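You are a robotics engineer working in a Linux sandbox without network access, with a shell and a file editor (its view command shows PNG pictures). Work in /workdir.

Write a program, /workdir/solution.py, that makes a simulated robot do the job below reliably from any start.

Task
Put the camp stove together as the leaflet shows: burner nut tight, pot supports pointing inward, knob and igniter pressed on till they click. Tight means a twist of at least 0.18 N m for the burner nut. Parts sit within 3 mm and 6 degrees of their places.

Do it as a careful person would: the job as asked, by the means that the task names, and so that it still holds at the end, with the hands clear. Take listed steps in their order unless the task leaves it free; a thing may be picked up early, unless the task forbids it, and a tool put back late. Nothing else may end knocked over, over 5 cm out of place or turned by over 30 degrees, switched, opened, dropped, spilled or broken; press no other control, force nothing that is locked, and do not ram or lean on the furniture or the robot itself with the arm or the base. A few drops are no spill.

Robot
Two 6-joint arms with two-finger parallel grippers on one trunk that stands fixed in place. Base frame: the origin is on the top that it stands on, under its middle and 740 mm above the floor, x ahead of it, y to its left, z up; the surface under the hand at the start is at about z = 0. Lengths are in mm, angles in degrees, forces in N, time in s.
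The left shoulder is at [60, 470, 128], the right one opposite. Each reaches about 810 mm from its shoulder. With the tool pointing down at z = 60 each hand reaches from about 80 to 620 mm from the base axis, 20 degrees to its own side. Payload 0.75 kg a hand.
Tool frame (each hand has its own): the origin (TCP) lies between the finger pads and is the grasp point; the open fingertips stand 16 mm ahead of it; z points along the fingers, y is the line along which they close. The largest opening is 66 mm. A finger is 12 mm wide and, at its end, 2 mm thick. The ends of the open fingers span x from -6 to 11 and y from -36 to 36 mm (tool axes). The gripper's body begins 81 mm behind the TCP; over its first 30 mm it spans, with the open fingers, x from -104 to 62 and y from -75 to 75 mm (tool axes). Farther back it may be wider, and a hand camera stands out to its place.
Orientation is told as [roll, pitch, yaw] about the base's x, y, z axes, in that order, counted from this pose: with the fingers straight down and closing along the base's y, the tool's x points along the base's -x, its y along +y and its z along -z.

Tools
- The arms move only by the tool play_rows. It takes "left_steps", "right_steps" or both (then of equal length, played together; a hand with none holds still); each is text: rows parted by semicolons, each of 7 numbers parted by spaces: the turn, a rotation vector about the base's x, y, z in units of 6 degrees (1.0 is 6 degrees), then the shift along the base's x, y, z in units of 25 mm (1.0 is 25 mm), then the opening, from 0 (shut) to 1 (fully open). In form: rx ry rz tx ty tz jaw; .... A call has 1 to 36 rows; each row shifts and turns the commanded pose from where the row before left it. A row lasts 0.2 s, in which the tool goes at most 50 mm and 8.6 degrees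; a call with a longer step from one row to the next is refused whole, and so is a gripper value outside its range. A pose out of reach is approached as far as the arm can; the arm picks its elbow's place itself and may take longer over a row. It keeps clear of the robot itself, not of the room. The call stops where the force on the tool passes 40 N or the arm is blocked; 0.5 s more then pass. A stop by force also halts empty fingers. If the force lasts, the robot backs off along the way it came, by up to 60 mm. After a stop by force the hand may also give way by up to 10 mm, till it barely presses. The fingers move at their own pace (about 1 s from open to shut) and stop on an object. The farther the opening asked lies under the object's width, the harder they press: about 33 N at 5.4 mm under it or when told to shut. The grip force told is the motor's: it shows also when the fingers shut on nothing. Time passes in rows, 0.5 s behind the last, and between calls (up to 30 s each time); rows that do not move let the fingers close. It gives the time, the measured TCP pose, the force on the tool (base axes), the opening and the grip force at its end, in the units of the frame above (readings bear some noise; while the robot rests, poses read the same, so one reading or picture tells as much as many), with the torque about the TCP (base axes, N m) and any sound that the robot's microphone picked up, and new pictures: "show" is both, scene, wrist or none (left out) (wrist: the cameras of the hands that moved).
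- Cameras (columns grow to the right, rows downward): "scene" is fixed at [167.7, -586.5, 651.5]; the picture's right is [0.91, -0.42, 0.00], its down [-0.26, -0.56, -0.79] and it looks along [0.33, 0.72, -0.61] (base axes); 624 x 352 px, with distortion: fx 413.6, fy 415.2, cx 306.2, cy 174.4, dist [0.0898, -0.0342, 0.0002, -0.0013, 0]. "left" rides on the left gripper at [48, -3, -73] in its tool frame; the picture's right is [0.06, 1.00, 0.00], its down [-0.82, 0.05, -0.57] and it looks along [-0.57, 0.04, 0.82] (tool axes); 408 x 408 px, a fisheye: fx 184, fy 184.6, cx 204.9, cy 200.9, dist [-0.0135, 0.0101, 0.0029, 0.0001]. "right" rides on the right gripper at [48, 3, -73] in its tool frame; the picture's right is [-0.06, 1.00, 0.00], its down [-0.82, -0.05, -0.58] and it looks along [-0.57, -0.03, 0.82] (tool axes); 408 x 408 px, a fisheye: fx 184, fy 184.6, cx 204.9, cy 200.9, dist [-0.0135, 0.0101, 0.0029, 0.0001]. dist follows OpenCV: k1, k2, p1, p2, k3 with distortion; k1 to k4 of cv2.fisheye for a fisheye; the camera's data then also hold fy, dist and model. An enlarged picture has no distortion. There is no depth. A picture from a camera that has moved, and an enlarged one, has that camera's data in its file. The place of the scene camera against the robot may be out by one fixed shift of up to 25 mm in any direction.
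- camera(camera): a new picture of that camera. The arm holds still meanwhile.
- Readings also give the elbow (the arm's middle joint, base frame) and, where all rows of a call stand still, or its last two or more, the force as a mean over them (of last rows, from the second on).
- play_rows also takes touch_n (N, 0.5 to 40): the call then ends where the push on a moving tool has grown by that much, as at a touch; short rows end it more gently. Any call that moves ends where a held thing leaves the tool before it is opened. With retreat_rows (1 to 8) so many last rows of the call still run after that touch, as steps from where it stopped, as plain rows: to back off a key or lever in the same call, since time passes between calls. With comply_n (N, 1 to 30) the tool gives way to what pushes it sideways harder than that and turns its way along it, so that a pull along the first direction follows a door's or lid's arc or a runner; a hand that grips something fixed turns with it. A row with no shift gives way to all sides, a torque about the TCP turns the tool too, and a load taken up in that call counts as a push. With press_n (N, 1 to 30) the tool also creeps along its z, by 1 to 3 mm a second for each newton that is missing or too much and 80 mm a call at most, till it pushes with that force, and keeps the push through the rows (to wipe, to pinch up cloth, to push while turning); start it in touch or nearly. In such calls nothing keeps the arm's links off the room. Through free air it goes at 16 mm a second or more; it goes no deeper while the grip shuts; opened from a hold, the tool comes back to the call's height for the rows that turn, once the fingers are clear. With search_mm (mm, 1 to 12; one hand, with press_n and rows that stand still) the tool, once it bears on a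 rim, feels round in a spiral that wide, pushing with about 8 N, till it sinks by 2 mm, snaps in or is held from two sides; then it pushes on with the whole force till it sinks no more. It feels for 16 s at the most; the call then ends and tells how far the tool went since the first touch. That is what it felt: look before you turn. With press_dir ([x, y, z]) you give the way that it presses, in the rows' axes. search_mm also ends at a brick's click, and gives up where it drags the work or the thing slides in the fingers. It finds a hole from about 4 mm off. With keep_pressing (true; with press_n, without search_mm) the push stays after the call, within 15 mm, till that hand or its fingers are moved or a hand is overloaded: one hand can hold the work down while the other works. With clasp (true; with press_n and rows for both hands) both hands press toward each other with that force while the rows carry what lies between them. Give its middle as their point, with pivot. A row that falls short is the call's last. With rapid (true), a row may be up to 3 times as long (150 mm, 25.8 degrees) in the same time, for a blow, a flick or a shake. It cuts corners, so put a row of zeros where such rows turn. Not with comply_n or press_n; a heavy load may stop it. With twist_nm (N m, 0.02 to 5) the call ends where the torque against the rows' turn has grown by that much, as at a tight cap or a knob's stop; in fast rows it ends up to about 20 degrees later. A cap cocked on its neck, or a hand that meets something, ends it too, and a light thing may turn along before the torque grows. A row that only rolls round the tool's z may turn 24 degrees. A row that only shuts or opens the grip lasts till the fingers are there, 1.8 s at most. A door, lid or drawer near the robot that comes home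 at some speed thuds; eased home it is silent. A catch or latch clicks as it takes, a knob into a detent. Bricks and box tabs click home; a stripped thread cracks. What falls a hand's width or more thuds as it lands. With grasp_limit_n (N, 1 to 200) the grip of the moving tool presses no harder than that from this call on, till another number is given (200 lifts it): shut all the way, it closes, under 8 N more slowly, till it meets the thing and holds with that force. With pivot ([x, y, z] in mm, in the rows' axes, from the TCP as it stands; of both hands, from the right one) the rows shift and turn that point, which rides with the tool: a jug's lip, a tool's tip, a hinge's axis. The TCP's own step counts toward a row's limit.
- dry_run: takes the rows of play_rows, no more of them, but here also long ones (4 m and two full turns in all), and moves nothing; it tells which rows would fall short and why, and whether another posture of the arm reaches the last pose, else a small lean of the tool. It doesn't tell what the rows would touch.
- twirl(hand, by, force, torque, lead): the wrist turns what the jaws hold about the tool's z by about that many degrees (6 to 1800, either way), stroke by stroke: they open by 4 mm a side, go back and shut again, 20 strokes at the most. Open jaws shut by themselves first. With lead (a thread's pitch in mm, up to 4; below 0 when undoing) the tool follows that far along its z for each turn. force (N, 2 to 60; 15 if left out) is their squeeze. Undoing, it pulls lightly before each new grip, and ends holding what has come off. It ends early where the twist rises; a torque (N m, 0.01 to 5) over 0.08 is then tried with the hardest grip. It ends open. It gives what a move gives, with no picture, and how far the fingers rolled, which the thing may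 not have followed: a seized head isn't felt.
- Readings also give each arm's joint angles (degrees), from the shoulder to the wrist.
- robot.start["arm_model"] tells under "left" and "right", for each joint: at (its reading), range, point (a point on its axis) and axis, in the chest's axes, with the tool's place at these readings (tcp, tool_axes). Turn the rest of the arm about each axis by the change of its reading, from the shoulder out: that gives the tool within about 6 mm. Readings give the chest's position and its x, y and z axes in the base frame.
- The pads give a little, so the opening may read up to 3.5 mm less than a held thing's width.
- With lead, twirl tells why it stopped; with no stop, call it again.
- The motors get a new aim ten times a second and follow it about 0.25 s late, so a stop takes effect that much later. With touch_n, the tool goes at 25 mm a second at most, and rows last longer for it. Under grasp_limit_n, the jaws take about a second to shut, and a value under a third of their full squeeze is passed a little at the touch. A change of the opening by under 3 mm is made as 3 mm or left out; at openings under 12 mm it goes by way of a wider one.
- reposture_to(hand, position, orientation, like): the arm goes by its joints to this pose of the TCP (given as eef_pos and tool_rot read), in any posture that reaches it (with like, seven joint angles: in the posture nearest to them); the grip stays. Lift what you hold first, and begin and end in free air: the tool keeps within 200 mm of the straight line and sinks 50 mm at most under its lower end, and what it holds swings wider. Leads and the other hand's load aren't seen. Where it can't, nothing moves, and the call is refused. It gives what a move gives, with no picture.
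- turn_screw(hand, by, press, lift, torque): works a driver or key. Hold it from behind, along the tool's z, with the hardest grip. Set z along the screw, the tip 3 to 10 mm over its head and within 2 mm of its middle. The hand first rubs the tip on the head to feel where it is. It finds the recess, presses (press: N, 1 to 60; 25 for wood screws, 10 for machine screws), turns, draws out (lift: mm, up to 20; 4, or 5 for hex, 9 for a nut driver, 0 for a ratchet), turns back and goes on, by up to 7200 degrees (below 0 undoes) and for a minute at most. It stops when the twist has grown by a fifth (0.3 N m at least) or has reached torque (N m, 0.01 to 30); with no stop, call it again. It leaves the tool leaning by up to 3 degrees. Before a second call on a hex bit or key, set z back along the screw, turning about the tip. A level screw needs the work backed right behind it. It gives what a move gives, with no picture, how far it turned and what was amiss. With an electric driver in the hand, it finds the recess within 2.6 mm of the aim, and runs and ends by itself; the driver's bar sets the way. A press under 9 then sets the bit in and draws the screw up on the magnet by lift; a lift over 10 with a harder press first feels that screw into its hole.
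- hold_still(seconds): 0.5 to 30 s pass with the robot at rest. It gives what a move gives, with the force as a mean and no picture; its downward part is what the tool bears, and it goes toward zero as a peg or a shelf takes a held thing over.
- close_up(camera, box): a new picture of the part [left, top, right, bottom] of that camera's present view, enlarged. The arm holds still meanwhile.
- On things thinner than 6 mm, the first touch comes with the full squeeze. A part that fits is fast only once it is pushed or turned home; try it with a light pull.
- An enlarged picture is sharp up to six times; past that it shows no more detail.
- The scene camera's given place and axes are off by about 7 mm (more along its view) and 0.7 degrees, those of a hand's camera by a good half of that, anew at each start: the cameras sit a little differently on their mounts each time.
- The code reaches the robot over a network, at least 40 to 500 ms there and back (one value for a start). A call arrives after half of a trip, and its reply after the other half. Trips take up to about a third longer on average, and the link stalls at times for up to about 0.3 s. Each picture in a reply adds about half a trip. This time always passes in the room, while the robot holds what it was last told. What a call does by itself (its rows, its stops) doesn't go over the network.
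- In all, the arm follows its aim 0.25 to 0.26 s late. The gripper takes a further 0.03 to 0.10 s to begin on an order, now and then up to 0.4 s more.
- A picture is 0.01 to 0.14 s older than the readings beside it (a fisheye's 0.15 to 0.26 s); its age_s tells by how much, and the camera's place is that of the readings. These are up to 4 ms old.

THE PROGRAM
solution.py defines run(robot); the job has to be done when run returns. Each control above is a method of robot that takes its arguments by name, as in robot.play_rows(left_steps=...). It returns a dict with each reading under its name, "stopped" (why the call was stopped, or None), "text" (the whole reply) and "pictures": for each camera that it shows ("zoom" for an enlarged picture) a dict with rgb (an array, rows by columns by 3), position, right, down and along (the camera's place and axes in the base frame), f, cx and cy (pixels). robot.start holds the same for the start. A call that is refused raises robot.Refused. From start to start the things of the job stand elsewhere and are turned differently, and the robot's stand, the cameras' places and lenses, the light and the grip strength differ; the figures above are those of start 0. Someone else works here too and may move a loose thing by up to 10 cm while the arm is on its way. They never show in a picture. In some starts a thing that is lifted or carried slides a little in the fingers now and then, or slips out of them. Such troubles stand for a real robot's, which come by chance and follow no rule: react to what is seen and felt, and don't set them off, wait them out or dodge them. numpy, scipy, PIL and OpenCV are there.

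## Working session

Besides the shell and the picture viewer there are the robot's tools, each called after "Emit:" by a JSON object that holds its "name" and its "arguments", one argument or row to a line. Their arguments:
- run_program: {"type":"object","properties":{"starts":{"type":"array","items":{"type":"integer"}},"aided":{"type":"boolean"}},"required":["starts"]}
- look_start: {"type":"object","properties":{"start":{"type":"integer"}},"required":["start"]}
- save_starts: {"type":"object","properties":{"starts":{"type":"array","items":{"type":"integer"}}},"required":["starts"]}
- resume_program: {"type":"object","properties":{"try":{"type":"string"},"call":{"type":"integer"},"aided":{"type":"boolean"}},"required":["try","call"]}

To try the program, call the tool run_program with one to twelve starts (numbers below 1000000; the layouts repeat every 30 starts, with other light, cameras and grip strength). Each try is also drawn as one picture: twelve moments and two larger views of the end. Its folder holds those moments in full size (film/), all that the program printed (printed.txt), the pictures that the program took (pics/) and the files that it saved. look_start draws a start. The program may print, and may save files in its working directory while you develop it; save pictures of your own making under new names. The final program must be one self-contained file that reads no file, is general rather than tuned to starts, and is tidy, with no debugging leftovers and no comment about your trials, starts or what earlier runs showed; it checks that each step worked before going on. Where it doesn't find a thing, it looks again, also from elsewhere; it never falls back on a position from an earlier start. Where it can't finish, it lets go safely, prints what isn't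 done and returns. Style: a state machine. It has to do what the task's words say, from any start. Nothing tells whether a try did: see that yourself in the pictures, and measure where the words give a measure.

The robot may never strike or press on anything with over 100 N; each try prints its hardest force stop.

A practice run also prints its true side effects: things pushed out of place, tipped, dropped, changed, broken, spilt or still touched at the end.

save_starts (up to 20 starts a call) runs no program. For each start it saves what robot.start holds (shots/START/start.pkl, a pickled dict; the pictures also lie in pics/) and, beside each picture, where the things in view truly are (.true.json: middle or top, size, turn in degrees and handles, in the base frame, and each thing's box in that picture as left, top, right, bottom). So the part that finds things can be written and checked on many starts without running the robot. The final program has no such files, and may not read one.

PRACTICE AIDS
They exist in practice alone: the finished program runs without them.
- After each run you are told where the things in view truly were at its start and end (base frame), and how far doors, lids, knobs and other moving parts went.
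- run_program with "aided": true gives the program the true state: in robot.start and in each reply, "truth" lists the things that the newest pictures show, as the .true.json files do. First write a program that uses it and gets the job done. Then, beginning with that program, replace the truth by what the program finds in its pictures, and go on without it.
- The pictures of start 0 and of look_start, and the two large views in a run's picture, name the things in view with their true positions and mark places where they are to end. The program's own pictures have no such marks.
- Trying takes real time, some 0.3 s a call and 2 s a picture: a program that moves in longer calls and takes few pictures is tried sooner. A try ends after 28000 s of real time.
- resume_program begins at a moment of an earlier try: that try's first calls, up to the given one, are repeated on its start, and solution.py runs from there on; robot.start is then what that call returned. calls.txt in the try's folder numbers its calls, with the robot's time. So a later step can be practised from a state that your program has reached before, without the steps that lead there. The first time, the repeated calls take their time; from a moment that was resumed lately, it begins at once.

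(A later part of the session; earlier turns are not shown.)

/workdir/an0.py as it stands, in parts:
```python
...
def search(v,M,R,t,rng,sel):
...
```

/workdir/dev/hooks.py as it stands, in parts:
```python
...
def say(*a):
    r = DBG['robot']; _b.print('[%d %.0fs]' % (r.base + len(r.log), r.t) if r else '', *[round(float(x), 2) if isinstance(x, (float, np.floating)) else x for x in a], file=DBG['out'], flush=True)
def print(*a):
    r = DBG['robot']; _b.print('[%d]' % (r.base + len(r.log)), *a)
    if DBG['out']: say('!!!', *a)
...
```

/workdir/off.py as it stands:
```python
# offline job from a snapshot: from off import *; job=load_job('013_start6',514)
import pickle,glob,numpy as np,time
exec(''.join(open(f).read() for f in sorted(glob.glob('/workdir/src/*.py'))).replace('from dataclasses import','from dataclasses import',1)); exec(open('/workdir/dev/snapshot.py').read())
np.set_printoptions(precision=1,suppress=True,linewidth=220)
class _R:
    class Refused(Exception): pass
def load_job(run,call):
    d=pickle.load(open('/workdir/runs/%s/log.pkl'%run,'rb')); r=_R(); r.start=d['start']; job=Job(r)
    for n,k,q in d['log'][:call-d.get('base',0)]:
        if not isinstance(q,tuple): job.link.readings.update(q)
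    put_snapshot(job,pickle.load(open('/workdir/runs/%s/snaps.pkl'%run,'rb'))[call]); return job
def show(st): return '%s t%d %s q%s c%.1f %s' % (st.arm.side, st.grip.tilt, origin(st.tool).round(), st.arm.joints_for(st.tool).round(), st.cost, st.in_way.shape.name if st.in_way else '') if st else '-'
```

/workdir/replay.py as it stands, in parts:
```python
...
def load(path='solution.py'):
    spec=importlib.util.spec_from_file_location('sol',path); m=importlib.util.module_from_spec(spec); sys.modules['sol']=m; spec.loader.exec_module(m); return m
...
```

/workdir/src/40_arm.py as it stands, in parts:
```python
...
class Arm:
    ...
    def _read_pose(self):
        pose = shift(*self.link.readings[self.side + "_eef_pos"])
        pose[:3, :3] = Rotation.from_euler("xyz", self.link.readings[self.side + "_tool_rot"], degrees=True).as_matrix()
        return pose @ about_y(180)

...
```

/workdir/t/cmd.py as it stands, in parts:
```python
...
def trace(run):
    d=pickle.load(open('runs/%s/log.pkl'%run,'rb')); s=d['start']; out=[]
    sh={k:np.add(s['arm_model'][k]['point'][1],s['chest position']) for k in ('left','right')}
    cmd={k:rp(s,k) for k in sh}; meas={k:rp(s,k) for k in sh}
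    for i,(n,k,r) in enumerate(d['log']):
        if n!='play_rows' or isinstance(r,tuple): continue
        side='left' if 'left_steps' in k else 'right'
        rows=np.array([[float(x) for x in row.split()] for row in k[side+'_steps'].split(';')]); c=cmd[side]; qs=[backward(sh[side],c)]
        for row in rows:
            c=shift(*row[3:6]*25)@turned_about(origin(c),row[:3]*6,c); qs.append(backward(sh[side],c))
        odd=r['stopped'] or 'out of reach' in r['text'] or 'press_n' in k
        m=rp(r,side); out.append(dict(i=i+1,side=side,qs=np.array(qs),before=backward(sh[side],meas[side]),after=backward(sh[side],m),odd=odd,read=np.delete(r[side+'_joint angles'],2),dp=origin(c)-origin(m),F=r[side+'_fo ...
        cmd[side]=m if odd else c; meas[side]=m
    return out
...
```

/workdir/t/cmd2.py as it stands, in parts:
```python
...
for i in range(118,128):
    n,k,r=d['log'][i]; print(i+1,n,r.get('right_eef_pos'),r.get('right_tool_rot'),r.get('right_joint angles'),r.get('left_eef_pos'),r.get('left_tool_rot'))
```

View /workdir/t/m.png

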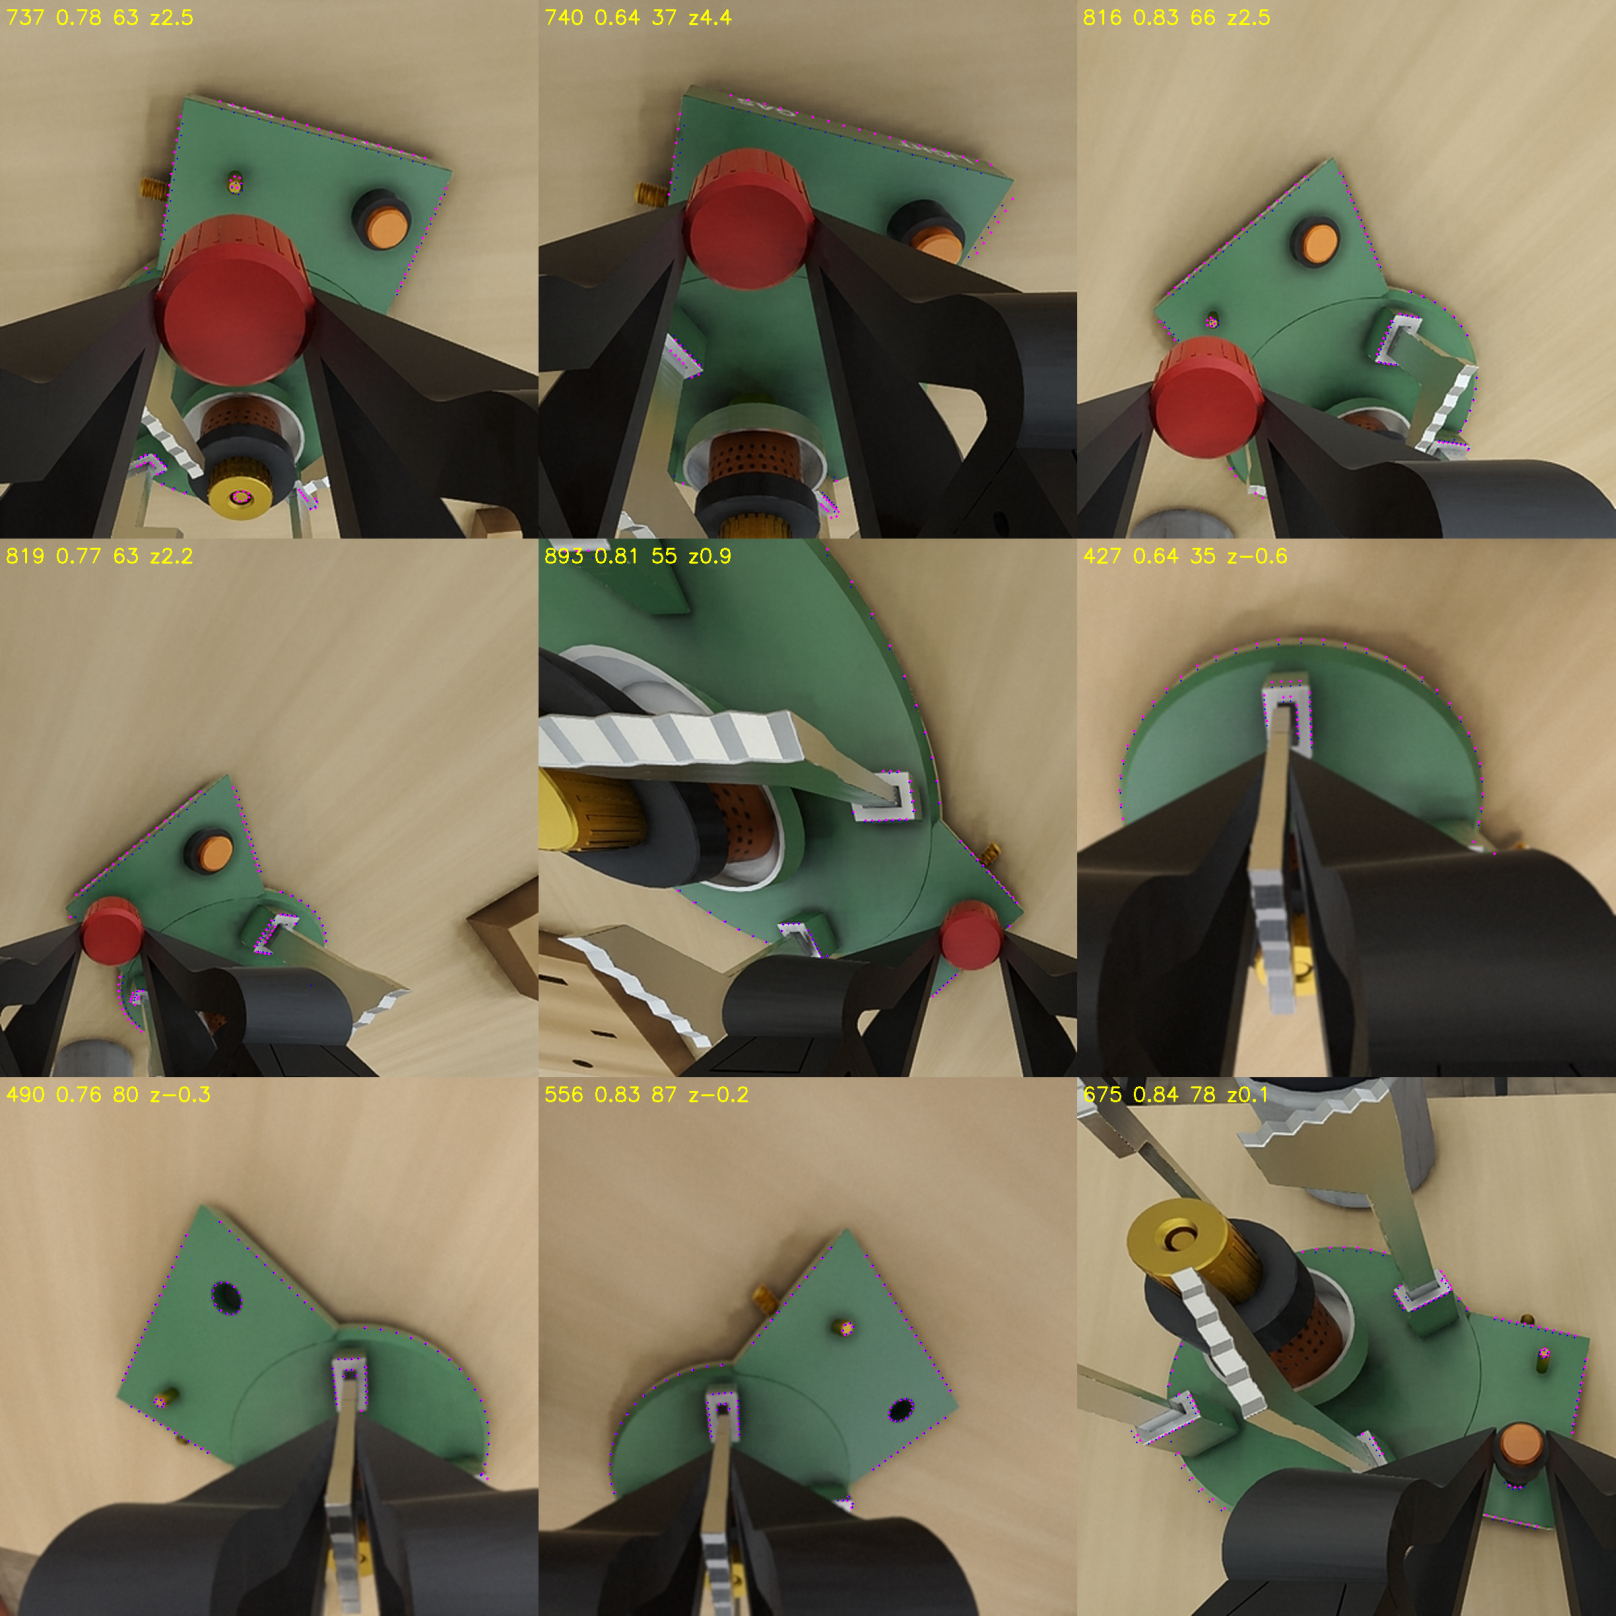

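```bash
cd /workdir && grep -n "search" src_013/*.py | head; grep -h -B2 -A3 "search\|felt\|feel" runs/01[3456]*/say.txt | grep -v truth | cut -c1-330 | head -120
```

```text
src_013/40_arm.py:170:                       press_n=force, search_mm=width, press_dir=[0, 0, -1])
src_013/70_job.py:5:MOST_ROUNDS = 5         # searches of the whole table for one thing
src_013/70_job.py:95:        """Arms and their poses for a search: first where the wanted things were last, then all over the table."""
[368 732s]    touch [-0.6  1.   0.3 -2.8 -2.1 15.6] F [ 0.9  1.1 14.6] tw -0.014 w 4.2
[370 751s]    <play_rows> None the right tool went since the first touch: [-0.8, -3.0, -2.1]
[370 751s]    felt [-1.   2.6  0.1 -2.9 -2.6 13.6] F [ 0.  -8.2  7.6] tw 0.001 w 4.2
[370 751s] !!! insert: the pot support did not go in
[370 751s] RECOVER
[372 755s] PLAN LIFT pot support seat right t0 [140. -30. 181.] q[76.  2. 88. 10.] c0.0 -> right t0 [217.  -2.  98.] q[ 72.   1.  81. -88.] c0.1
--
[419 834s]    touch [-1.5  3.9  0.1  3.8 -4.2 16.3] F [-1.   2.5 19.7] tw 0.053 w 4.5
[421 853s]    <play_rows> None the right tool went since the first touch: [0.9, 2.9, -1.7]
[421 853s]    felt [-2.7  3.6  0.2  4.5 -9.9 14.7] F [-0.2 -9.4  9.4] tw 0.031 w 4.2
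[421 853s] !!! insert: the pot support did not go in
[421 853s] RECOVER
[423 857s] PLAN LIFT pot support seat right t0 [104.  52. 178.] q[ 45.  -3. 100. 108.] c0.0 -> right t0 [144. -32.  97.] q[87.  1. 75. 10.] c0.7
--
[443 886s]    touch [-0.4  1.4 -0.1 -3.8 -0.4 17.6] F [-0.1  1.7 15.8] tw 0.009 w 4.2
[445 905s]    <play_rows> None the right tool went since the first touch: [-0.8, 3.4, -2.2]
[445 905s]    felt [-0.7  3.1 -1.1 -9.3 -4.2 15.2] F [ 0.6 -8.5 10.7] tw 0.049 w 4.2
[445 905s] !!! insert: the pot support did not go in
[445 905s] RECOVER
[447 909s] PLAN LIFT pot support seat right t3 [140. -22. 176.] q[78.  0. 83. 11.] c0.0 -> right t3 [115.  42.  93.] q[ 63.  -3.  85. 107.] c0.8
--
[517 1028s]    touch [-0.3  4.3 -0.   1.6 -1.8  9.1] F [ 2.5  4.2 12.9] tw -0.031 w 4.2
[519 1047s]    <play_rows> None the right tool went since the first touch: [0.6, 0.8, -3.6]
[519 1047s]    felt [-1.5  4.7  0.4  1.  -4.4  5.6] F [ 3.3  0.  11. ] tw -0.053 w 4.5
[520 1049s]    touch [-0.7  3.7 -0.2  3.2 -1.5 -0.1] F [ 4.3 -3.1 17.1] tw -0.006 w 4.2
[521 1051s]    press 3 [-0.6  3.7 -0.1  2.9 -1.3 -0.8] F [ 5.6 -2.2 18.2] tw 0.010 w 4.2
[522 1054s]    press 8 [-0.5  3.5 -0.3  2.5 -1.  -1.5] F [ 4.  -1.7 23.7] tw 0.020 w 4.2
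--
[389 617s]    touch [-0.5  0.7  0.1 -1.2 -1.7 15.8] F [ 0.6  2.2 16.6] tw 0.007 w 4.2
[391 635s]    <play_rows> None the right tool went since the first touch: [-0.6, 2.0, -1.2]
[391 635s]    felt [-0.7  2.2 -0.7 -3.6 -3.6 14.3] F [-3.  -7.8 10.4] tw -0.019 w 4.2
[391 635s] !!! insert: the pot support did not go in
[391 635s] RECOVER
[393 638s] PLAN LIFT pot support seat right t0 [295. -60. 178.] q[68.  2. 90. 12.] c0.0 -> right t0 [378. -60.  96.] q[ 63.   2.  83. -86.] c0.1
--
[443 703s]    touch [-0.9 -0.2  0.2  0.3 -2.  15. ] F [5.  8.9 5.7] tw 0.023 w 4.2
[445 710s]    <play_rows> stopped in row 3 (right hand): it sank and bears again, or is held from two sides; the commanded pose is now the measured one the right tool went since the first touch: [-1.2, -2.2, -15.6] | stopped in row 3 (right hand): it sank and bears again, or is held from two sides; the commanded pose is now the 
[445 710s]    felt [-2.4 -0.6  0.5 -0.1 -2.4 -0.5] F [1.4 4.1 4.1] tw 0.003 w 4.2
[446 712s]    press 3 [-0.6 -0.2 -0.2 -0.5 -0.3 -0.7] F [-3.4 -6.9  6.2] tw -0.033 w 4.2
[449 716s] CHECK
[451 718s]     see stove base 0.88 156 at [335.6 -23.9  -0.2] off [ 0.1  0.  -0.2  0.   0.4 -0.2]
--
[508 801s]    touch [ 0.5 -0.4  0.1  0.4  1.1 14.5] F [-4.7 -6.8  4.2] tw 0.031 w 4.2
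[510 808s]    <play_rows> stopped in row 3 (right hand): it sank and bears again, or is held from two sides; the commanded pose is now the measured one the right tool went since the first touch: [0.3, -2.0, -16.4] | stopped in row 3 (right hand): it sank and bears again, or is held from two sides; the commanded pose is now the m
[510 808s]    felt [ 0.9 -2.2  0.5  1.7  0.6 -0.4] F [ 0.4 -0.3  1.4] tw -0.029 w 4.2
[511 810s]    press 3 [ 0.2  0.1 -0.2 -0.7 -0.2 -1. ] F [-2.6 -6.2  4.5] tw -0.001 w 4.2
[514 814s] CHECK
[518 833s]     see stove base 0.82 81 at [335.5 -23.6   0.1] off [ 0.1  0.   0.1 -0.3 -0.3  0.1]
```

```bash
cd /workdir && cat > t/taps.py <<'EOF'
import re,sys,glob,numpy as np
def taps(run):
    L=[l for l in open('runs/%s/say.txt'%run) if 'truth' not in l]
    out=[];name=None;cur=None
    for l in L:
        m=re.search(r'PLAN \w+ (.*?) (seat|table) (\w+) t(-?\d+)',l)
        if m: name=m.group(1); side=m.group(3); out.append([name,side,m.group(4),l.split()[0],[]]) if m.group(2)=='seat' and ' LIFT ' in l else None
        if l.strip().endswith('] TAP'): cur=[]; out[-1][4].append(cur)
        elif re.search(r'\] [A-Z_]+$',l.strip()): 
            if 'LOWER' in l and cur is not None: cur.append('ok')
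            cur=None
        elif cur is not None and ' touch ' in l:
            v=np.array(re.search(r'touch \[(.*?)\]',l).group(1).split(),float); F=np.array(re.search(r'F \[(.*?)\]',l).group(1).split(),float); cur.append((v,F))
    return out
if __name__=='__main__':
  for run in sys.argv[1:]:
    for name,side,tilt,call,T in taps(run):
        print(run,call,name,side,tilt,len(T),' '.join('%s(%.1f,%.1f|%.1f)'%('*' if t[-1]=='ok' else '',*t[0][0][3:]) for t in T if t and t[0]!='ok'))
EOF
cp t/taps.py taps.py; python3 taps.py 017_start0 017_start1 017_start6 016_start2 | cut -c1-420
```

```text
017_start0 [72 air collar left 10 1 *(-0.5,-0.3|58.7)
017_start0 [127 wind guard left 0 2 (0.3,-0.6|44.6) *(-0.1,-0.0|41.8)
017_start0 [162 burner head right 20 1 *(0.1,-0.9|38.0)
017_start0 [194 flame disc left 0 1 *(-0.5,0.2|15.6)
017_start0 [238 burner nut left 0 1 *(0.6,-0.3|7.2)
017_start0 [382 pot support right 0 1 *(-0.6,-0.2|11.9)
017_start0 [411 pot support right 0 16 (0.3,-0.5|14.6) (-1.2,0.1|17.5) (0.7,-0.6|14.3) (-1.0,-0.8|14.1) (-1.0,-0.9|16.3) (-1.4,-1.3|16.6) (-1.4,-0.4|15.6) (-1.3,-1.0|16.3) (0.3,-1.4|16.7) (-1.7,-0.1|14.2) (-1.2,-1.1|15.7) (-1.3,-1.0|15.5) (-0.7,-1.3|16.3) (-1.1,-0.9|16.1) (-1.0,-0.9|16.0)
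017_start0 [483 pot support right 0 13 (-0.3,0.8|15.4) (0.2,1.1|15.9) (0.4,1.3|15.9) (1.2,-0.3|16.3) (-0.2,0.4|15.3) (0.4,0.7|17.0) (1.3,1.3|16.1) (0.6,0.1|16.8) (0.7,1.4|16.1) (0.5,1.1|15.8) (-0.2,0.5|15.1) (0.7,0.5|16.2) *(-0.8,-0.3|13.7)
017_start0 [540 pot support right 0 13 (0.4,-0.8|15.4) (0.5,-0.2|15.4) (0.4,-1.3|15.5) (1.9,-0.2|16.5) (0.2,-0.9|15.7) (0.6,-1.0|16.1) (-0.3,0.1|15.3) (-0.4,0.2|15.6) (1.6,-0.7|16.7) (0.5,-0.6|15.8) (0.1,0.0|15.8) (-0.6,0.4|14.3) *(-0.7,0.2|12.5)
017_start0 [615 pot support right 0 1 *(0.0,-0.1|12.6)
017_start0 [658 igniter left -45 7 (0.4,-0.3|12.5) (0.1,-0.3|12.6) (-0.2,-0.4|12.3) (1.5,-1.1|14.4) (-0.8,0.4|11.7) (0.2,0.1|14.2) *(-0.8,0.5|10.2)
017_start0 [724 gas knob left 0 16 (-1.3,0.2|10.2) (0.3,0.5|11.8) (0.2,-0.2|10.0) (0.1,1.0|10.3) (1.3,-0.1|11.0) (0.7,1.0|11.5) (-0.2,0.5|11.4) (0.7,0.8|11.6) (0.6,0.1|12.9) (1.4,0.5|11.3) (0.6,0.4|11.3) (0.4,-0.8|9.8) (-0.7,0.4|10.5) (1.1,-0.5|10.5) (-0.5,1.1|11.9)
017_start0 [812 gas knob left 0 16 (-1.0,0.1|11.5) (0.4,-0.6|11.7) (-0.7,0.6|11.2) (0.3,0.2|11.4) (1.3,0.7|11.9) (-0.7,-0.3|11.7) (-0.1,-0.1|11.4) (0.4,0.9|11.2) (-0.4,1.1|11.8) (-0.4,0.1|12.5) (-0.2,-0.1|11.2) (0.4,-0.9|11.4) (-0.1,-1.1|11.0) (1.0,0.5|11.2) (-0.1,0.6|11.1)
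017_start0 [886 gas knob left 0 1 *(0.5,-0.1|10.1)
017_start1 [82 air collar left 30 4 (-0.5,-1.0|62.2) (0.5,1.4|63.2) (1.8,-0.4|63.6) *(0.2,0.3|60.0)
017_start1 [129 wind guard right 30 1 *(-0.7,-1.2|42.3)
017_start1 [161 burner head right 20 2 (2.0,-0.2|41.1) *(-1.0,0.1|39.9)
017_start1 [198 flame disc left 30 6 (1.7,-0.2|20.6) (-0.2,1.1|17.7) (-0.2,0.5|16.5) (0.3,1.7|18.1) (0.4,-1.6|19.9) *(-1.2,0.1|13.7)
017_start1 [264 burner nut left 10 1 *(0.2,-0.1|8.3)
017_start6 [75 air collar right 10 1 *(-0.5,-0.7|60.3)
017_start6 [106 wind guard left 10 2 (0.5,0.7|44.5) *(0.0,1.4|41.6)
017_start6 [146 burner head left 10 1 *(-0.8,-0.9|39.7)
017_start6 [176 flame disc right 0 1 *(-0.2,-0.4|14.4)
017_start6 [219 burner nut left 0 8 (0.3,0.4|9.9) (0.3,-0.2|9.9) (0.6,-0.1|9.9) (0.8,-0.3|9.0) (1.0,0.3|10.4) (0.4,-0.4|10.1) (0.4,-0.3|9.6) *(-0.3,0.4|6.4)
017_start6 [377 pot support right 0 1 *(-0.0,0.4|12.3)
017_start6 [405 pot support right 0 1 *(-0.2,-0.0|11.5)
017_start6 [434 pot support right 0 1 *(-0.3,0.3|12.8)
017_start6 [461 pot support right 0 4 (2.7,0.4|15.8) (1.9,0.5|15.8) (-0.6,0.1|12.8) *(-0.4,-0.1|10.9)
017_start6 [521 igniter right -45 9 (0.1,0.4|11.1) (0.1,0.0|12.7) (-1.6,0.8|13.9) (0.2,-1.1|13.9) (0.0,0.2|12.9) (1.0,-1.2|14.4) (0.4,0.8|13.1) (-0.7,0.9|13.0) *(0.3,0.6|10.9)
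017_start6 [591 gas knob left 0 2 (0.6,-2.4|15.2) *(-0.1,2.2|8.5)
016_start2 [473 pot support right -15 2 (0.7,-0.1|13.6) *(-0.0,-0.4|13.5)
016_start2 [523 igniter right -45 1 *(0.2,0.0|11.2)
```

```bash
cd /workdir && grep -H "left the tool\|slipped\|not seen where\|not made out\|thud\|did not shut" runs/*/say.txt runs/*/printed.txt 2>/dev/null | cut -c1-200 | sort -u | head -50; cat > t/q.py <<'EOF'
import pickle,glob
for f in sorted(glob.glob('runs/*/log.pkl')):
    try: d=pickle.load(open(f,'rb'))
    except Exception as e: print(f,e); continue
    L=d['log'] if isinstance(d,dict) else d
    ev=[]
    for i,e in enumerate(L):
        q=e[2]
        if isinstance(q,dict):
            for l in q['text'].split('\n'):
                if 'heard' in l or 'left the tool' in l: ev.append((i+1,l[:70]))
    print(f,len(L),ev[:8])
EOF
python3 - < t/q.py
```

```text
runs/008_start11/printed.txt:[258 377s]    <play_rows> stopped in row 3 (left hand): the held thing left the tool; the commanded pose is now the measured one stopped in row 3 (left hand): the held thi
runs/009_start11/printed.txt:[235 376s]    <play_rows> stopped in row 4 (left hand): the held thing left the tool; the commanded pose is now the measured one stopped in row 4 (left hand): the held thi
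runs/015_start2/printed.txt:[489] approach: the pot support is not made out in the fingers
runs/015_start2/printed.txt:[497] approach: the pot support is not made out in the fingers
runs/015_start2/printed.txt:[502] lift: the pot support is not made out in the fingers
runs/015_start2/printed.txt:[507] lift: the pot support is not made out in the fingers
runs/015_start2/printed.txt:[512] lift: the pot support is not made out in the fingers
runs/015_start2/printed.txt:[517] lift: the pot support is not made out in the fingers
runs/015_start2/printed.txt:[522] lift: the pot support is not made out in the fingers
runs/015_start2/printed.txt:[527] lift: the pot support is not made out in the fingers
runs/015_start2/printed.txt:[532] lift: the pot support is not made out in the fingers
runs/015_start2/printed.txt:[537] lift: the pot support is not made out in the fingers
runs/015_start2/printed.txt:[542] lift: the pot support is not made out in the fingers
runs/015_start2/say.txt:[489 969s] !!! approach: the pot support is not made out in the fingers
runs/015_start2/say.txt:[497 981s] !!! approach: the pot support is not made out in the fingers
runs/015_start2/say.txt:[502 989s] !!! lift: the pot support is not made out in the fingers
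runs/015_start2/say.txt:[507 996s] !!! lift: the pot support is not made out in the fingers
runs/015_start2/say.txt:[512 1003s] !!! lift: the pot support is not made out in the fingers
runs/015_start2/say.txt:[517 1010s] !!! lift: the pot support is not made out in the fingers
runs/015_start2/say.txt:[522 1017s] !!! lift: the pot support is not made out in the fingers
runs/015_start2/say.txt:[527 1024s] !!! lift: the pot support is not made out in the fingers
runs/015_start2/say.txt:[532 1031s] !!! lift: the pot support is not made out in the fingers
runs/015_start2/say.txt:[537 1038s] !!! lift: the pot support is not made out in the fingers
runs/015_start2/say.txt:[542 1044s] !!! lift: the pot support is not made out in the fingers
runs/017_start0/printed.txt:[117] drag: the stove base is not seen where it was
runs/017_start0/say.txt:[113 238s]    <play_rows> stopped in row 22 (left hand): the held thing left the tool; the commanded pose is now the measured one stopped in row 22 (left hand): the held thing 
runs/017_start0/say.txt:[117 244s] !!! drag: the stove base is not seen where it wasTraceback (most recent call last):
  File "<stdin>", line 8, in <module>
KeyError: 2
```

```bash
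cd /workdir && cat > t/q.py <<'EOF'
import pickle,glob
for f in sorted(glob.glob('runs/*/log.pkl')):
    try: d=pickle.load(open(f,'rb'))
    except Exception as e: print(f,e); continue
    L=d['log'] if isinstance(d,dict) else d
    ev=[]
    for i,e in enumerate(L):
        q=e[2] if isinstance(e,tuple) else e
        if isinstance(q,dict):
            for l in q.get('text','').split('\n'):
                if 'heard' in l or 'left the tool' in l: ev.append((i+1,l[:70]))
    print(f,len(L),ev[:8])
EOF
python3 - < t/q.py; grep -n -B6 -A3 "left the tool" runs/008_start11/printed.txt runs/009_start11/printed.txt | cut -c1-200; grep "truth" runs/017_start0/say.txt | head -20
```

```text
runs/004_start11/log.pkl 104 []
runs/004_start6/log.pkl 104 []
runs/004_start9/log.pkl 104 []
runs/005_start10/log.pkl 140 []
runs/005_start11/log.pkl 140 []
runs/006_start11/log.pkl 124 []
runs/006_start6/log.pkl 1 []
runs/007_start11/log.pkl 148 []
runs/008_start11/log.pkl 275 [(258, 'stopped in row 3 (left hand): the held thing left the tool; the comman')]
runs/008_start9/log.pkl 57 []
runs/009_start11/log.pkl 307 [(235, 'stopped in row 4 (left hand): the held thing left the tool; the comman')]
runs/009_start9/log.pkl 57 []
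runs/010_start10/log.pkl 513 [(502, 'heard: snap')]
runs/011_start30/log.pkl 48 []
runs/011_start31/log.pkl 47 []
runs/011_start32/log.pkl 51 []
runs/011_start33/log.pkl 50 []
runs/011_start34/log.pkl 48 []
runs/011_start35/log.pkl 51 []
runs/011_start36/log.pkl 51 []
runs/011_start37/log.pkl 49 []
runs/011_start38/log.pkl 49 []
runs/011_start42/log.pkl 46 []
runs/011_start43/log.pkl 50 []
runs/011_start44/log.pkl 48 []
runs/012_start0/log.pkl 8 []
runs/013_start0/log.pkl 180 []
runs/013_start2/log.pkl 671 []
runs/013_start6/log.pkl 552 []
runs/014_start2/log.pkl 136 []
runs/015_start2/log.pkl 221 []
runs/016_start2/log.pkl 258 [(93, 'heard: snap')]
runs/017_start0/log.pkl 958 [(113, 'stopped in row 22 (left hand): the held thing left the tool; the comma'), (718, 'heard: snap'), (903, 'heard: snap')]
runs/017_start1/log.pkl 436 []
runs/017_start6/log.pkl 651 [(585, 'heard: snap'), (624, 'heard: snap')]
runs/008_start11/printed.txt-111-[247 368s] tight 15 -69.7 -71.9 F [-11.9  16.7  -0.2] T [-0.06 -0.07  0.37] w 19.8 33.0 -74.0 -96.0
runs/008_start11/printed.txt-112-[249 369s] tight 15 -64.7 -64.9 F [-10.3  13.7   2.7] T [-0.11 -0.03  0.14] w 18.4 32.7 -77.0 -97.0
runs/008_start11/printed.txt-113-[251 371s] tight 15 -59.7 -60.0 F [-11.9  17.3   0.3] T [-0.4  -0.01  0.12] w 15.6 32.9 -78.0 -98.0
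runs/008_start11/printed.txt-114-[253 372s] undo -63.7 -61.8 F [-11.9  17.1  -0.3] T [-0.11 -0.08 -0.2 ] w 15.2 32.8 -78.0 -98.0
runs/008_start11/printed.txt-115-[255 374s] undo -67.7 -65.7 F [-3.2  2.8  6.5] T [ 0.22  0.19 -0.28] w 15.0 32.4 -76.0 -98.0
runs/008_start11/printed.txt-116-[257 375s] undo -71.7 -69.9 F [-3.   3.4  4.3] T [ 0.22  0.11 -0.19] w 15.0 33.4 -72.0 -98.0
runs/008_start11/printed.txt:117:[258 377s]    <play_rows> stopped in row 3 (left hand): the held thing left the tool; the commanded pose is now the measured one stopped in row 3 (left hand): the held
runs/008_start11/printed.txt-118-[259 377s] undo -74.9 -74.9 F [-4.4  7.5 -2.2] T [-0.19 -0.08  0.03] w 0.0 25.0 -71.0 -98.0
runs/008_start11/printed.txt-119-[261 378s] undo -78.9 -78.7 F [ 3.7 -4.5  2.2] T [ 0.18  0.05 -0.01] w 0.0 25.2 -71.0 -98.0
runs/008_start11/printed.txt-120-[263 380s] undo -82.9 -82.5 F [-3.5  5.7 -1.9] T [-0.19 -0.07 -0.01] w 0.0 25.2 -71.0 -98.0
--
runs/009_start11/printed.txt-116-[224 366s] tight -95.0 lag 0.66 [-0.65  1.62 95.34] F [  5.5 -10.2  15.1] T [ 0.09 -0.09  0.16] w 23.2 33.4 -117.0 -139.0
runs/009_start11/printed.txt-117-[226 368s] tight -89.0 lag 1.03 [-0.12  0.39 95.29] F [-3.3  3.1  8.8] T [-0.4  -0.33  0.24] w 23.4 32.9 -117.0 -139.0
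runs/009_start11/printed.txt-118-[228 369s] tight -83.0 lag -0.10 [-0.29 -1.38 94.71] F [-1.8 -0.7  9.9] T [-0.07 -0.22  0.06] w 22.4 32.7 -117.0 -139.0
runs/009_start11/printed.txt-119-[230 371s] tight -77.0 lag -0.81 [-0.76 -3.53 94.55] F [-4.1  1.  12. ] T [-0.22 -0.22 -0.04] w 20.4 33.0 -115.0 -139.0
runs/009_start11/printed.txt-120-[232 373s] tight -71.0 lag 0.58 [-0.94 -4.85 94.64] F [-8.2  8.7  8.9] T [-0.4  -0.24  0.14] w 19.6 32.8 -115.0 -139.0
runs/009_start11/printed.txt-121-[234 374s] tight -65.0 lag 1.03 [-1.74 -5.66 94.69] F [-3.9  0.6 14.9] T [-0.22 -0.11  0.18] w 19.2 33.6 -116.0 -139.0
runs/009_start11/printed.txt:122:[235 376s]    <play_rows> stopped in row 4 (left hand): the held thing left the tool; the commanded pose is now the measured one stopped in row 4 (left hand): the held
runs/009_start11/printed.txt-123-[236 376s] tight -58.9 lag 0.00 [  1.27 -10.75  94.89] F [-4.   7.4 -0.7] T [-0.11 -0.11  0.01] w 0.0 25.6 -93.0 -140.0
runs/009_start11/printed.txt-124-[238 378s] tight -52.9 lag 0.76 [  1.38 -11.15  94.92] F [-0.2  1.6  0.9] T [-0.17 -0.12  0.03] w 0.0 25.8 -93.0 -140.0
runs/009_start11/printed.txt-125-[240 380s] tight -46.9 lag 0.57 [  1.86 -11.19  95.63] F [-0.5 -1.7  0.9] T [ 0.   -0.05  0.  ] w 0.0 26.1 -93.0 -140.0
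[79 165s]       truth brass air collar [228.0, 31.0, 28.0] 9.0 1
[80 168s]       truth brass air collar [230.0, 28.0, 129.0] 9.0 1
[82 171s]       truth brass air collar [472.0, 93.0, 130.0] 39.0 0
[85 174s]       truth brass air collar [469.0, 87.0, 105.0] 38.0 0
[88 178s]       truth brass air collar [472.0, 91.0, 98.0] 38.0 0
[89 181s]       truth brass air collar [471.0, 90.0, 90.0] 38.0 0
[90 183s]       truth brass air collar [471.0, 91.0, 87.0] 38.0 0
[91 185s]       truth brass air collar [471.0, 90.0, 32.0] 38.0 0
[113 232s]       truth camp stove base [365.0, 54.0, 43.0] -149.0 0
[113 232s]       truth brass air collar [377.0, 35.0, 31.0] 10.0 0
[135 283s]       truth wind guard [296.0, 286.0, 30.0] -124.0 0
[136 286s]       truth wind guard [297.0, 284.0, 127.0] -124.0 0
[138 289s]       truth wind guard [379.0, 35.0, 121.0] -142.0 1
[141 293s]       truth wind guard [378.0, 38.0, 92.0] -142.0 1
[145 301s]       truth wind guard [378.0, 35.0, 95.0] -142.0 1
[147 304s]       truth wind guard [376.0, 35.0, 92.0] -142.0 0
[148 306s]       truth wind guard [376.0, 35.0, 101.0] -142.0 1
[149 308s]       truth wind guard [376.0, 36.0, 92.0] -142.0 1
[150 310s]       truth wind guard [378.0, 35.0, 100.0] -142.0 0
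[151 311s]       truth wind guard [377.0, 36.0, 96.0] -142.0 1
```

```bash
cd /workdir && cat > t/q.py <<'EOF'
from off import *
import collections
np.set_printoptions(precision=2,suppress=True,linewidth=220)
S=collections.defaultdict(list)
for run in ('017_start0','017_start6','017_start1'):
    d=pickle.load(open('runs/%s/log.pkl'%run,'rb')); prev=dict(d['start'])
    for i,(n,k,q) in enumerate(d['log']):
        if isinstance(q,tuple): continue
        if n=='play_rows':
            side='left' if 'left_steps' in k else 'right'
            R=np.array([r.split() for r in k[side+'_steps'].split(';')],float)
            dq=np.subtract(q[side+'_joint angles'],prev[side+'_joint angles']); dp=np.subtract(q[side+'_eef_pos'],prev[side+'_eef_pos'])
            tot=R[:,3:6].sum(0)*25
            if not R[:,:6].any(): kind='zero jaw%d'%(R[-1,6]>0)
            elif np.abs(R[:,3:6]).max()<1e-3: kind='roll jaw%d'%(R[-1,6]>0)
            else: kind='move'
            S[kind].append(np.r_[dp,dq])
        prev.update(q)
for k,v in S.items(): print(k,len(v),np.median(np.abs(v),0),np.std(v,0))
print(np.array(S['zero jaw0'])[:25])
print(np.array(S['roll jaw1'])[:25])
EOF
python3 - < t/q.py; cat t/cmd3.py | head -40
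```

```text
move 1196 [0.6 0.8 4.  0.1 0.2 0.  0.7 0.2 1.1 0.2] [44.92 91.66 34.27 12.49 12.79  0.   14.24  3.39  8.57 31.81]
zero jaw0 72 [0.4  0.3  0.3  0.   0.   0.   0.1  0.   0.05 0.1 ] [0.58 0.48 0.63 0.08 0.09 0.   0.12 0.17 0.15 0.2 ]
zero jaw1 116 [0.1 0.1 0.1 0.  0.  0.  0.  0.  0.  0. ] [0.72 0.57 0.84 0.08 0.04 0.   0.18 0.18 0.23 0.12]
roll jaw0 40 [  0.2    0.4    1.1    0.5    0.8    0.     0.9    1.3    1.05 296.5 ] [  0.56   1.02   0.74   0.41   0.52   0.     0.72   0.95   0.9  141.16]
roll jaw1 25 [  0.9   1.    4.5   0.6   0.4   0.    0.5   1.5   1.2 297.6] [ 0.78  0.96  2.89  0.34  0.33  0.    0.76  0.83  1.19 78.99]
[[-0.6  0.4 -1.8  0.   0.2  0.   0.   0.3  0.  -0.2]
 [-0.2 -0.5  0.6  0.1  0.   0.   0.   0.1  0.   0. ]
 [ 0.  -0.1  0.1  0.   0.   0.   0.   0.   0.   0. ]
 [ 0.1 -0.7  0.2  0.1  0.   0.   0.  -0.1  0.   0.1]
 [ 0.   0.3  0.7  0.   0.   0.  -0.1  0.   0.1  0. ]
 [ 0.6 -0.7  0.3 -0.1  0.   0.   0.   0.2 -0.1 -0.4]
 [-1.  -0.7  0.1  0.2  0.1  0.  -0.1  0.   0.2  0.1]
 [ 0.7  0.2  0.8  0.  -0.1  0.  -0.1 -0.1  0.   0. ]
 [ 0.2  0.2 -0.3  0.   0.   0.  -0.1  0.   0.   0.3]
 [-0.4  0.2  0.2  0.  -0.1  0.   0.   0.   0.  -0.2]
 [ 0.3 -0.3  0.1 -0.1  0.   0.   0.1  0.  -0.1  0. ]
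 [ 0.  -0.1  0.   0.  -0.1  0.   0.   0.   0.  -0.1]
 [ 0.3 -0.5  0.2 -0.1  0.   0.   0.1  0.   0.   0. ]
 [-0.4  0.2 -0.2  0.   0.   0.   0.1  0.1  0.   0. ]
 [ 0.4 -0.1  0.4 -0.2  0.   0.   0.   0.4  0.  -0.2]
 [-1.1  0.7 -0.2  0.1  0.   0.   0.1  0.1 -0.1 -0.1]
 [ 0.   0.   0.   0.   0.   0.   0.   0.   0.  -0.2]
 [ 0.  -0.1  0.1  0.   0.   0.   0.1  0.   0.   0. ]
 [-0.8 -0.1 -0.2  0.   0.   0.   0.1  0.1  0.   0. ]
 [ 0.2  0.3  0.5  0.   0.   0.   0.   0.   0.   0. ]
 [ 0.5  0.4  0.5  0.1 -0.1  0.   0.   0.   0.   0.1]
 [-0.1 -0.1  1.5  0.   0.   0.  -0.2  0.   0.2 -0.2]
 [ 0.   0.   0.5  0.  -0.1  0.  -0.1  0.   0.   0. ]
 [ 0.2 -0.9 -0.8  0.   0.1  0.   0.  -0.2  0.2  0. ]
 [-0.2 -0.1 -1.1  0.   0.2  0.  -0.2  0.1  0.4  0. ]]
[[   0.5    0.9   -7.     0.5    0.4    0.     0.6   -1.1   -1.2 -298.3]
 [   0.8    1.3   -4.8    0.7    0.     0.     0.8   -1.6   -1.6 -297.6]
 [   1.6    0.8   -6.5    0.6    0.5    0.     0.3   -1.7   -1.1 -297.5]
 [   1.5    2.    -6.3    0.6    0.8    0.    -0.1   -1.6   -0.7 -297.8]
 [   1.3    0.3   -4.1    0.5    0.5    0.    -0.2   -1.5   -0.2 -298.1]
 [   0.6    0.4   -2.8    0.5   -0.2    0.     0.7   -1.3   -1.3 -297.5]
 [   1.4    1.8   -5.8    0.4    0.4    0.     0.5   -0.9   -1.4 -298.3]
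 [  -1.5   -1.     1.9   -0.3    0.4    0.    -1.     1.2    1.7  -87. ]
 [   0.3    1.8   -9.4    0.6    1.     0.     0.2   -1.2   -0.8 -297.8]
 [  -0.2    1.3   -7.9    0.7    0.2    0.     1.    -1.6   -1.7 -297.7]
 [   0.9    0.7   -5.2    0.5    0.1    0.     0.7   -1.3   -1.3 -298.4]
 [   0.2    2.1   -6.8    0.7    0.6    0.     0.3   -1.7   -1.2 -298.2]
 [   1.     1.    -7.1    0.4    0.5    0.     0.5   -1.3   -1.2 -298.1]
 [   0.9    0.8   -4.5    0.4   -0.1    0.     1.    -1.4   -1.6 -298. ]
 [   1.     0.8   -3.8    0.6    0.3    0.     0.2   -1.7   -0.8 -297.4]
 [  -0.9    0.5    1.7   -0.3    1.2    0.    -2.3    0.9    2.8 -138.2]
 [   0.7    0.3   -4.2    0.7    0.     0.     0.7   -1.8   -1.3 -297.4]
 [  -0.4    1.6   -6.2    0.6    0.4    0.     0.6   -1.1   -1.3 -297.9]
 [   1.1    2.3   -5.9    0.6    0.5    0.     0.4   -1.6   -1.4 -297.8]
 [   0.8    2.2   -3.9    0.6    0.5    0.    -0.1   -1.6   -0.8 -297.4]
 [  -0.7    1.5   -3.8    0.8    0.4    0.     0.1   -1.6   -0.7 -297.5]
 [  -0.1    2.4   -4.2    0.7    0.4    0.     0.1   -1.6   -0.9 -296.9]
 [   1.     0.7   -3.3    0.6    0.3    0.     0.    -1.6   -0.5 -297.6]
 [   1.1   -1.7    1.3   -0.5    0.9    0.    -1.7    0.6    2.6 -140.7]
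 [   0.1    0.2    0.2    0.     0.1    0.     0.     0.     0.     0. ]]
__name__='x'
exec(open('t/cmd.py').read())
B=np.array([0.08, 0.60, 0.27, 0.11, 0.13, 0.09])
R=[]
for run in ('013_start6','013_start2'):
  T=trace(run); M={m['i']:m for m in pickle.load(open('runs/%s/moves.pkl'%run,'rb'))}
  for o in T:
    m=M.get(o['i'])
    if m and not m['touching'] and len(m['path'])==1 and o['side']=='right':
        dq=o['qs'][-1]-o['qs'][0]; mv=o['after']-o['before']; want=m['path'][-1]-m['before']
        R.append((dq,mv,want,o))
for dq,mv,want,o in R[20:50]: print(o['i'],'cmd',dq,'want',want,'got',mv)
E=np.array([mv-want for dq,mv,want,o in R]); print(np.corrcoef(E.T)); print(E.std(0))
sh=np.array([60,-470,128.]); X=[]
for dq,mv,want,o in R:
    a=forward(sh,o['before']+want); b=forward(sh,o['after']); Z=about_z(o['before'][0])[:3,:3]
    X.append(np.r_[Z.T@to_vector(b@inverse(a))[:3],Z.T@(origin(b)-origin(a))])
X=np.array(X); print(X.std(0)); print(np.corrcoef(X.T))
```

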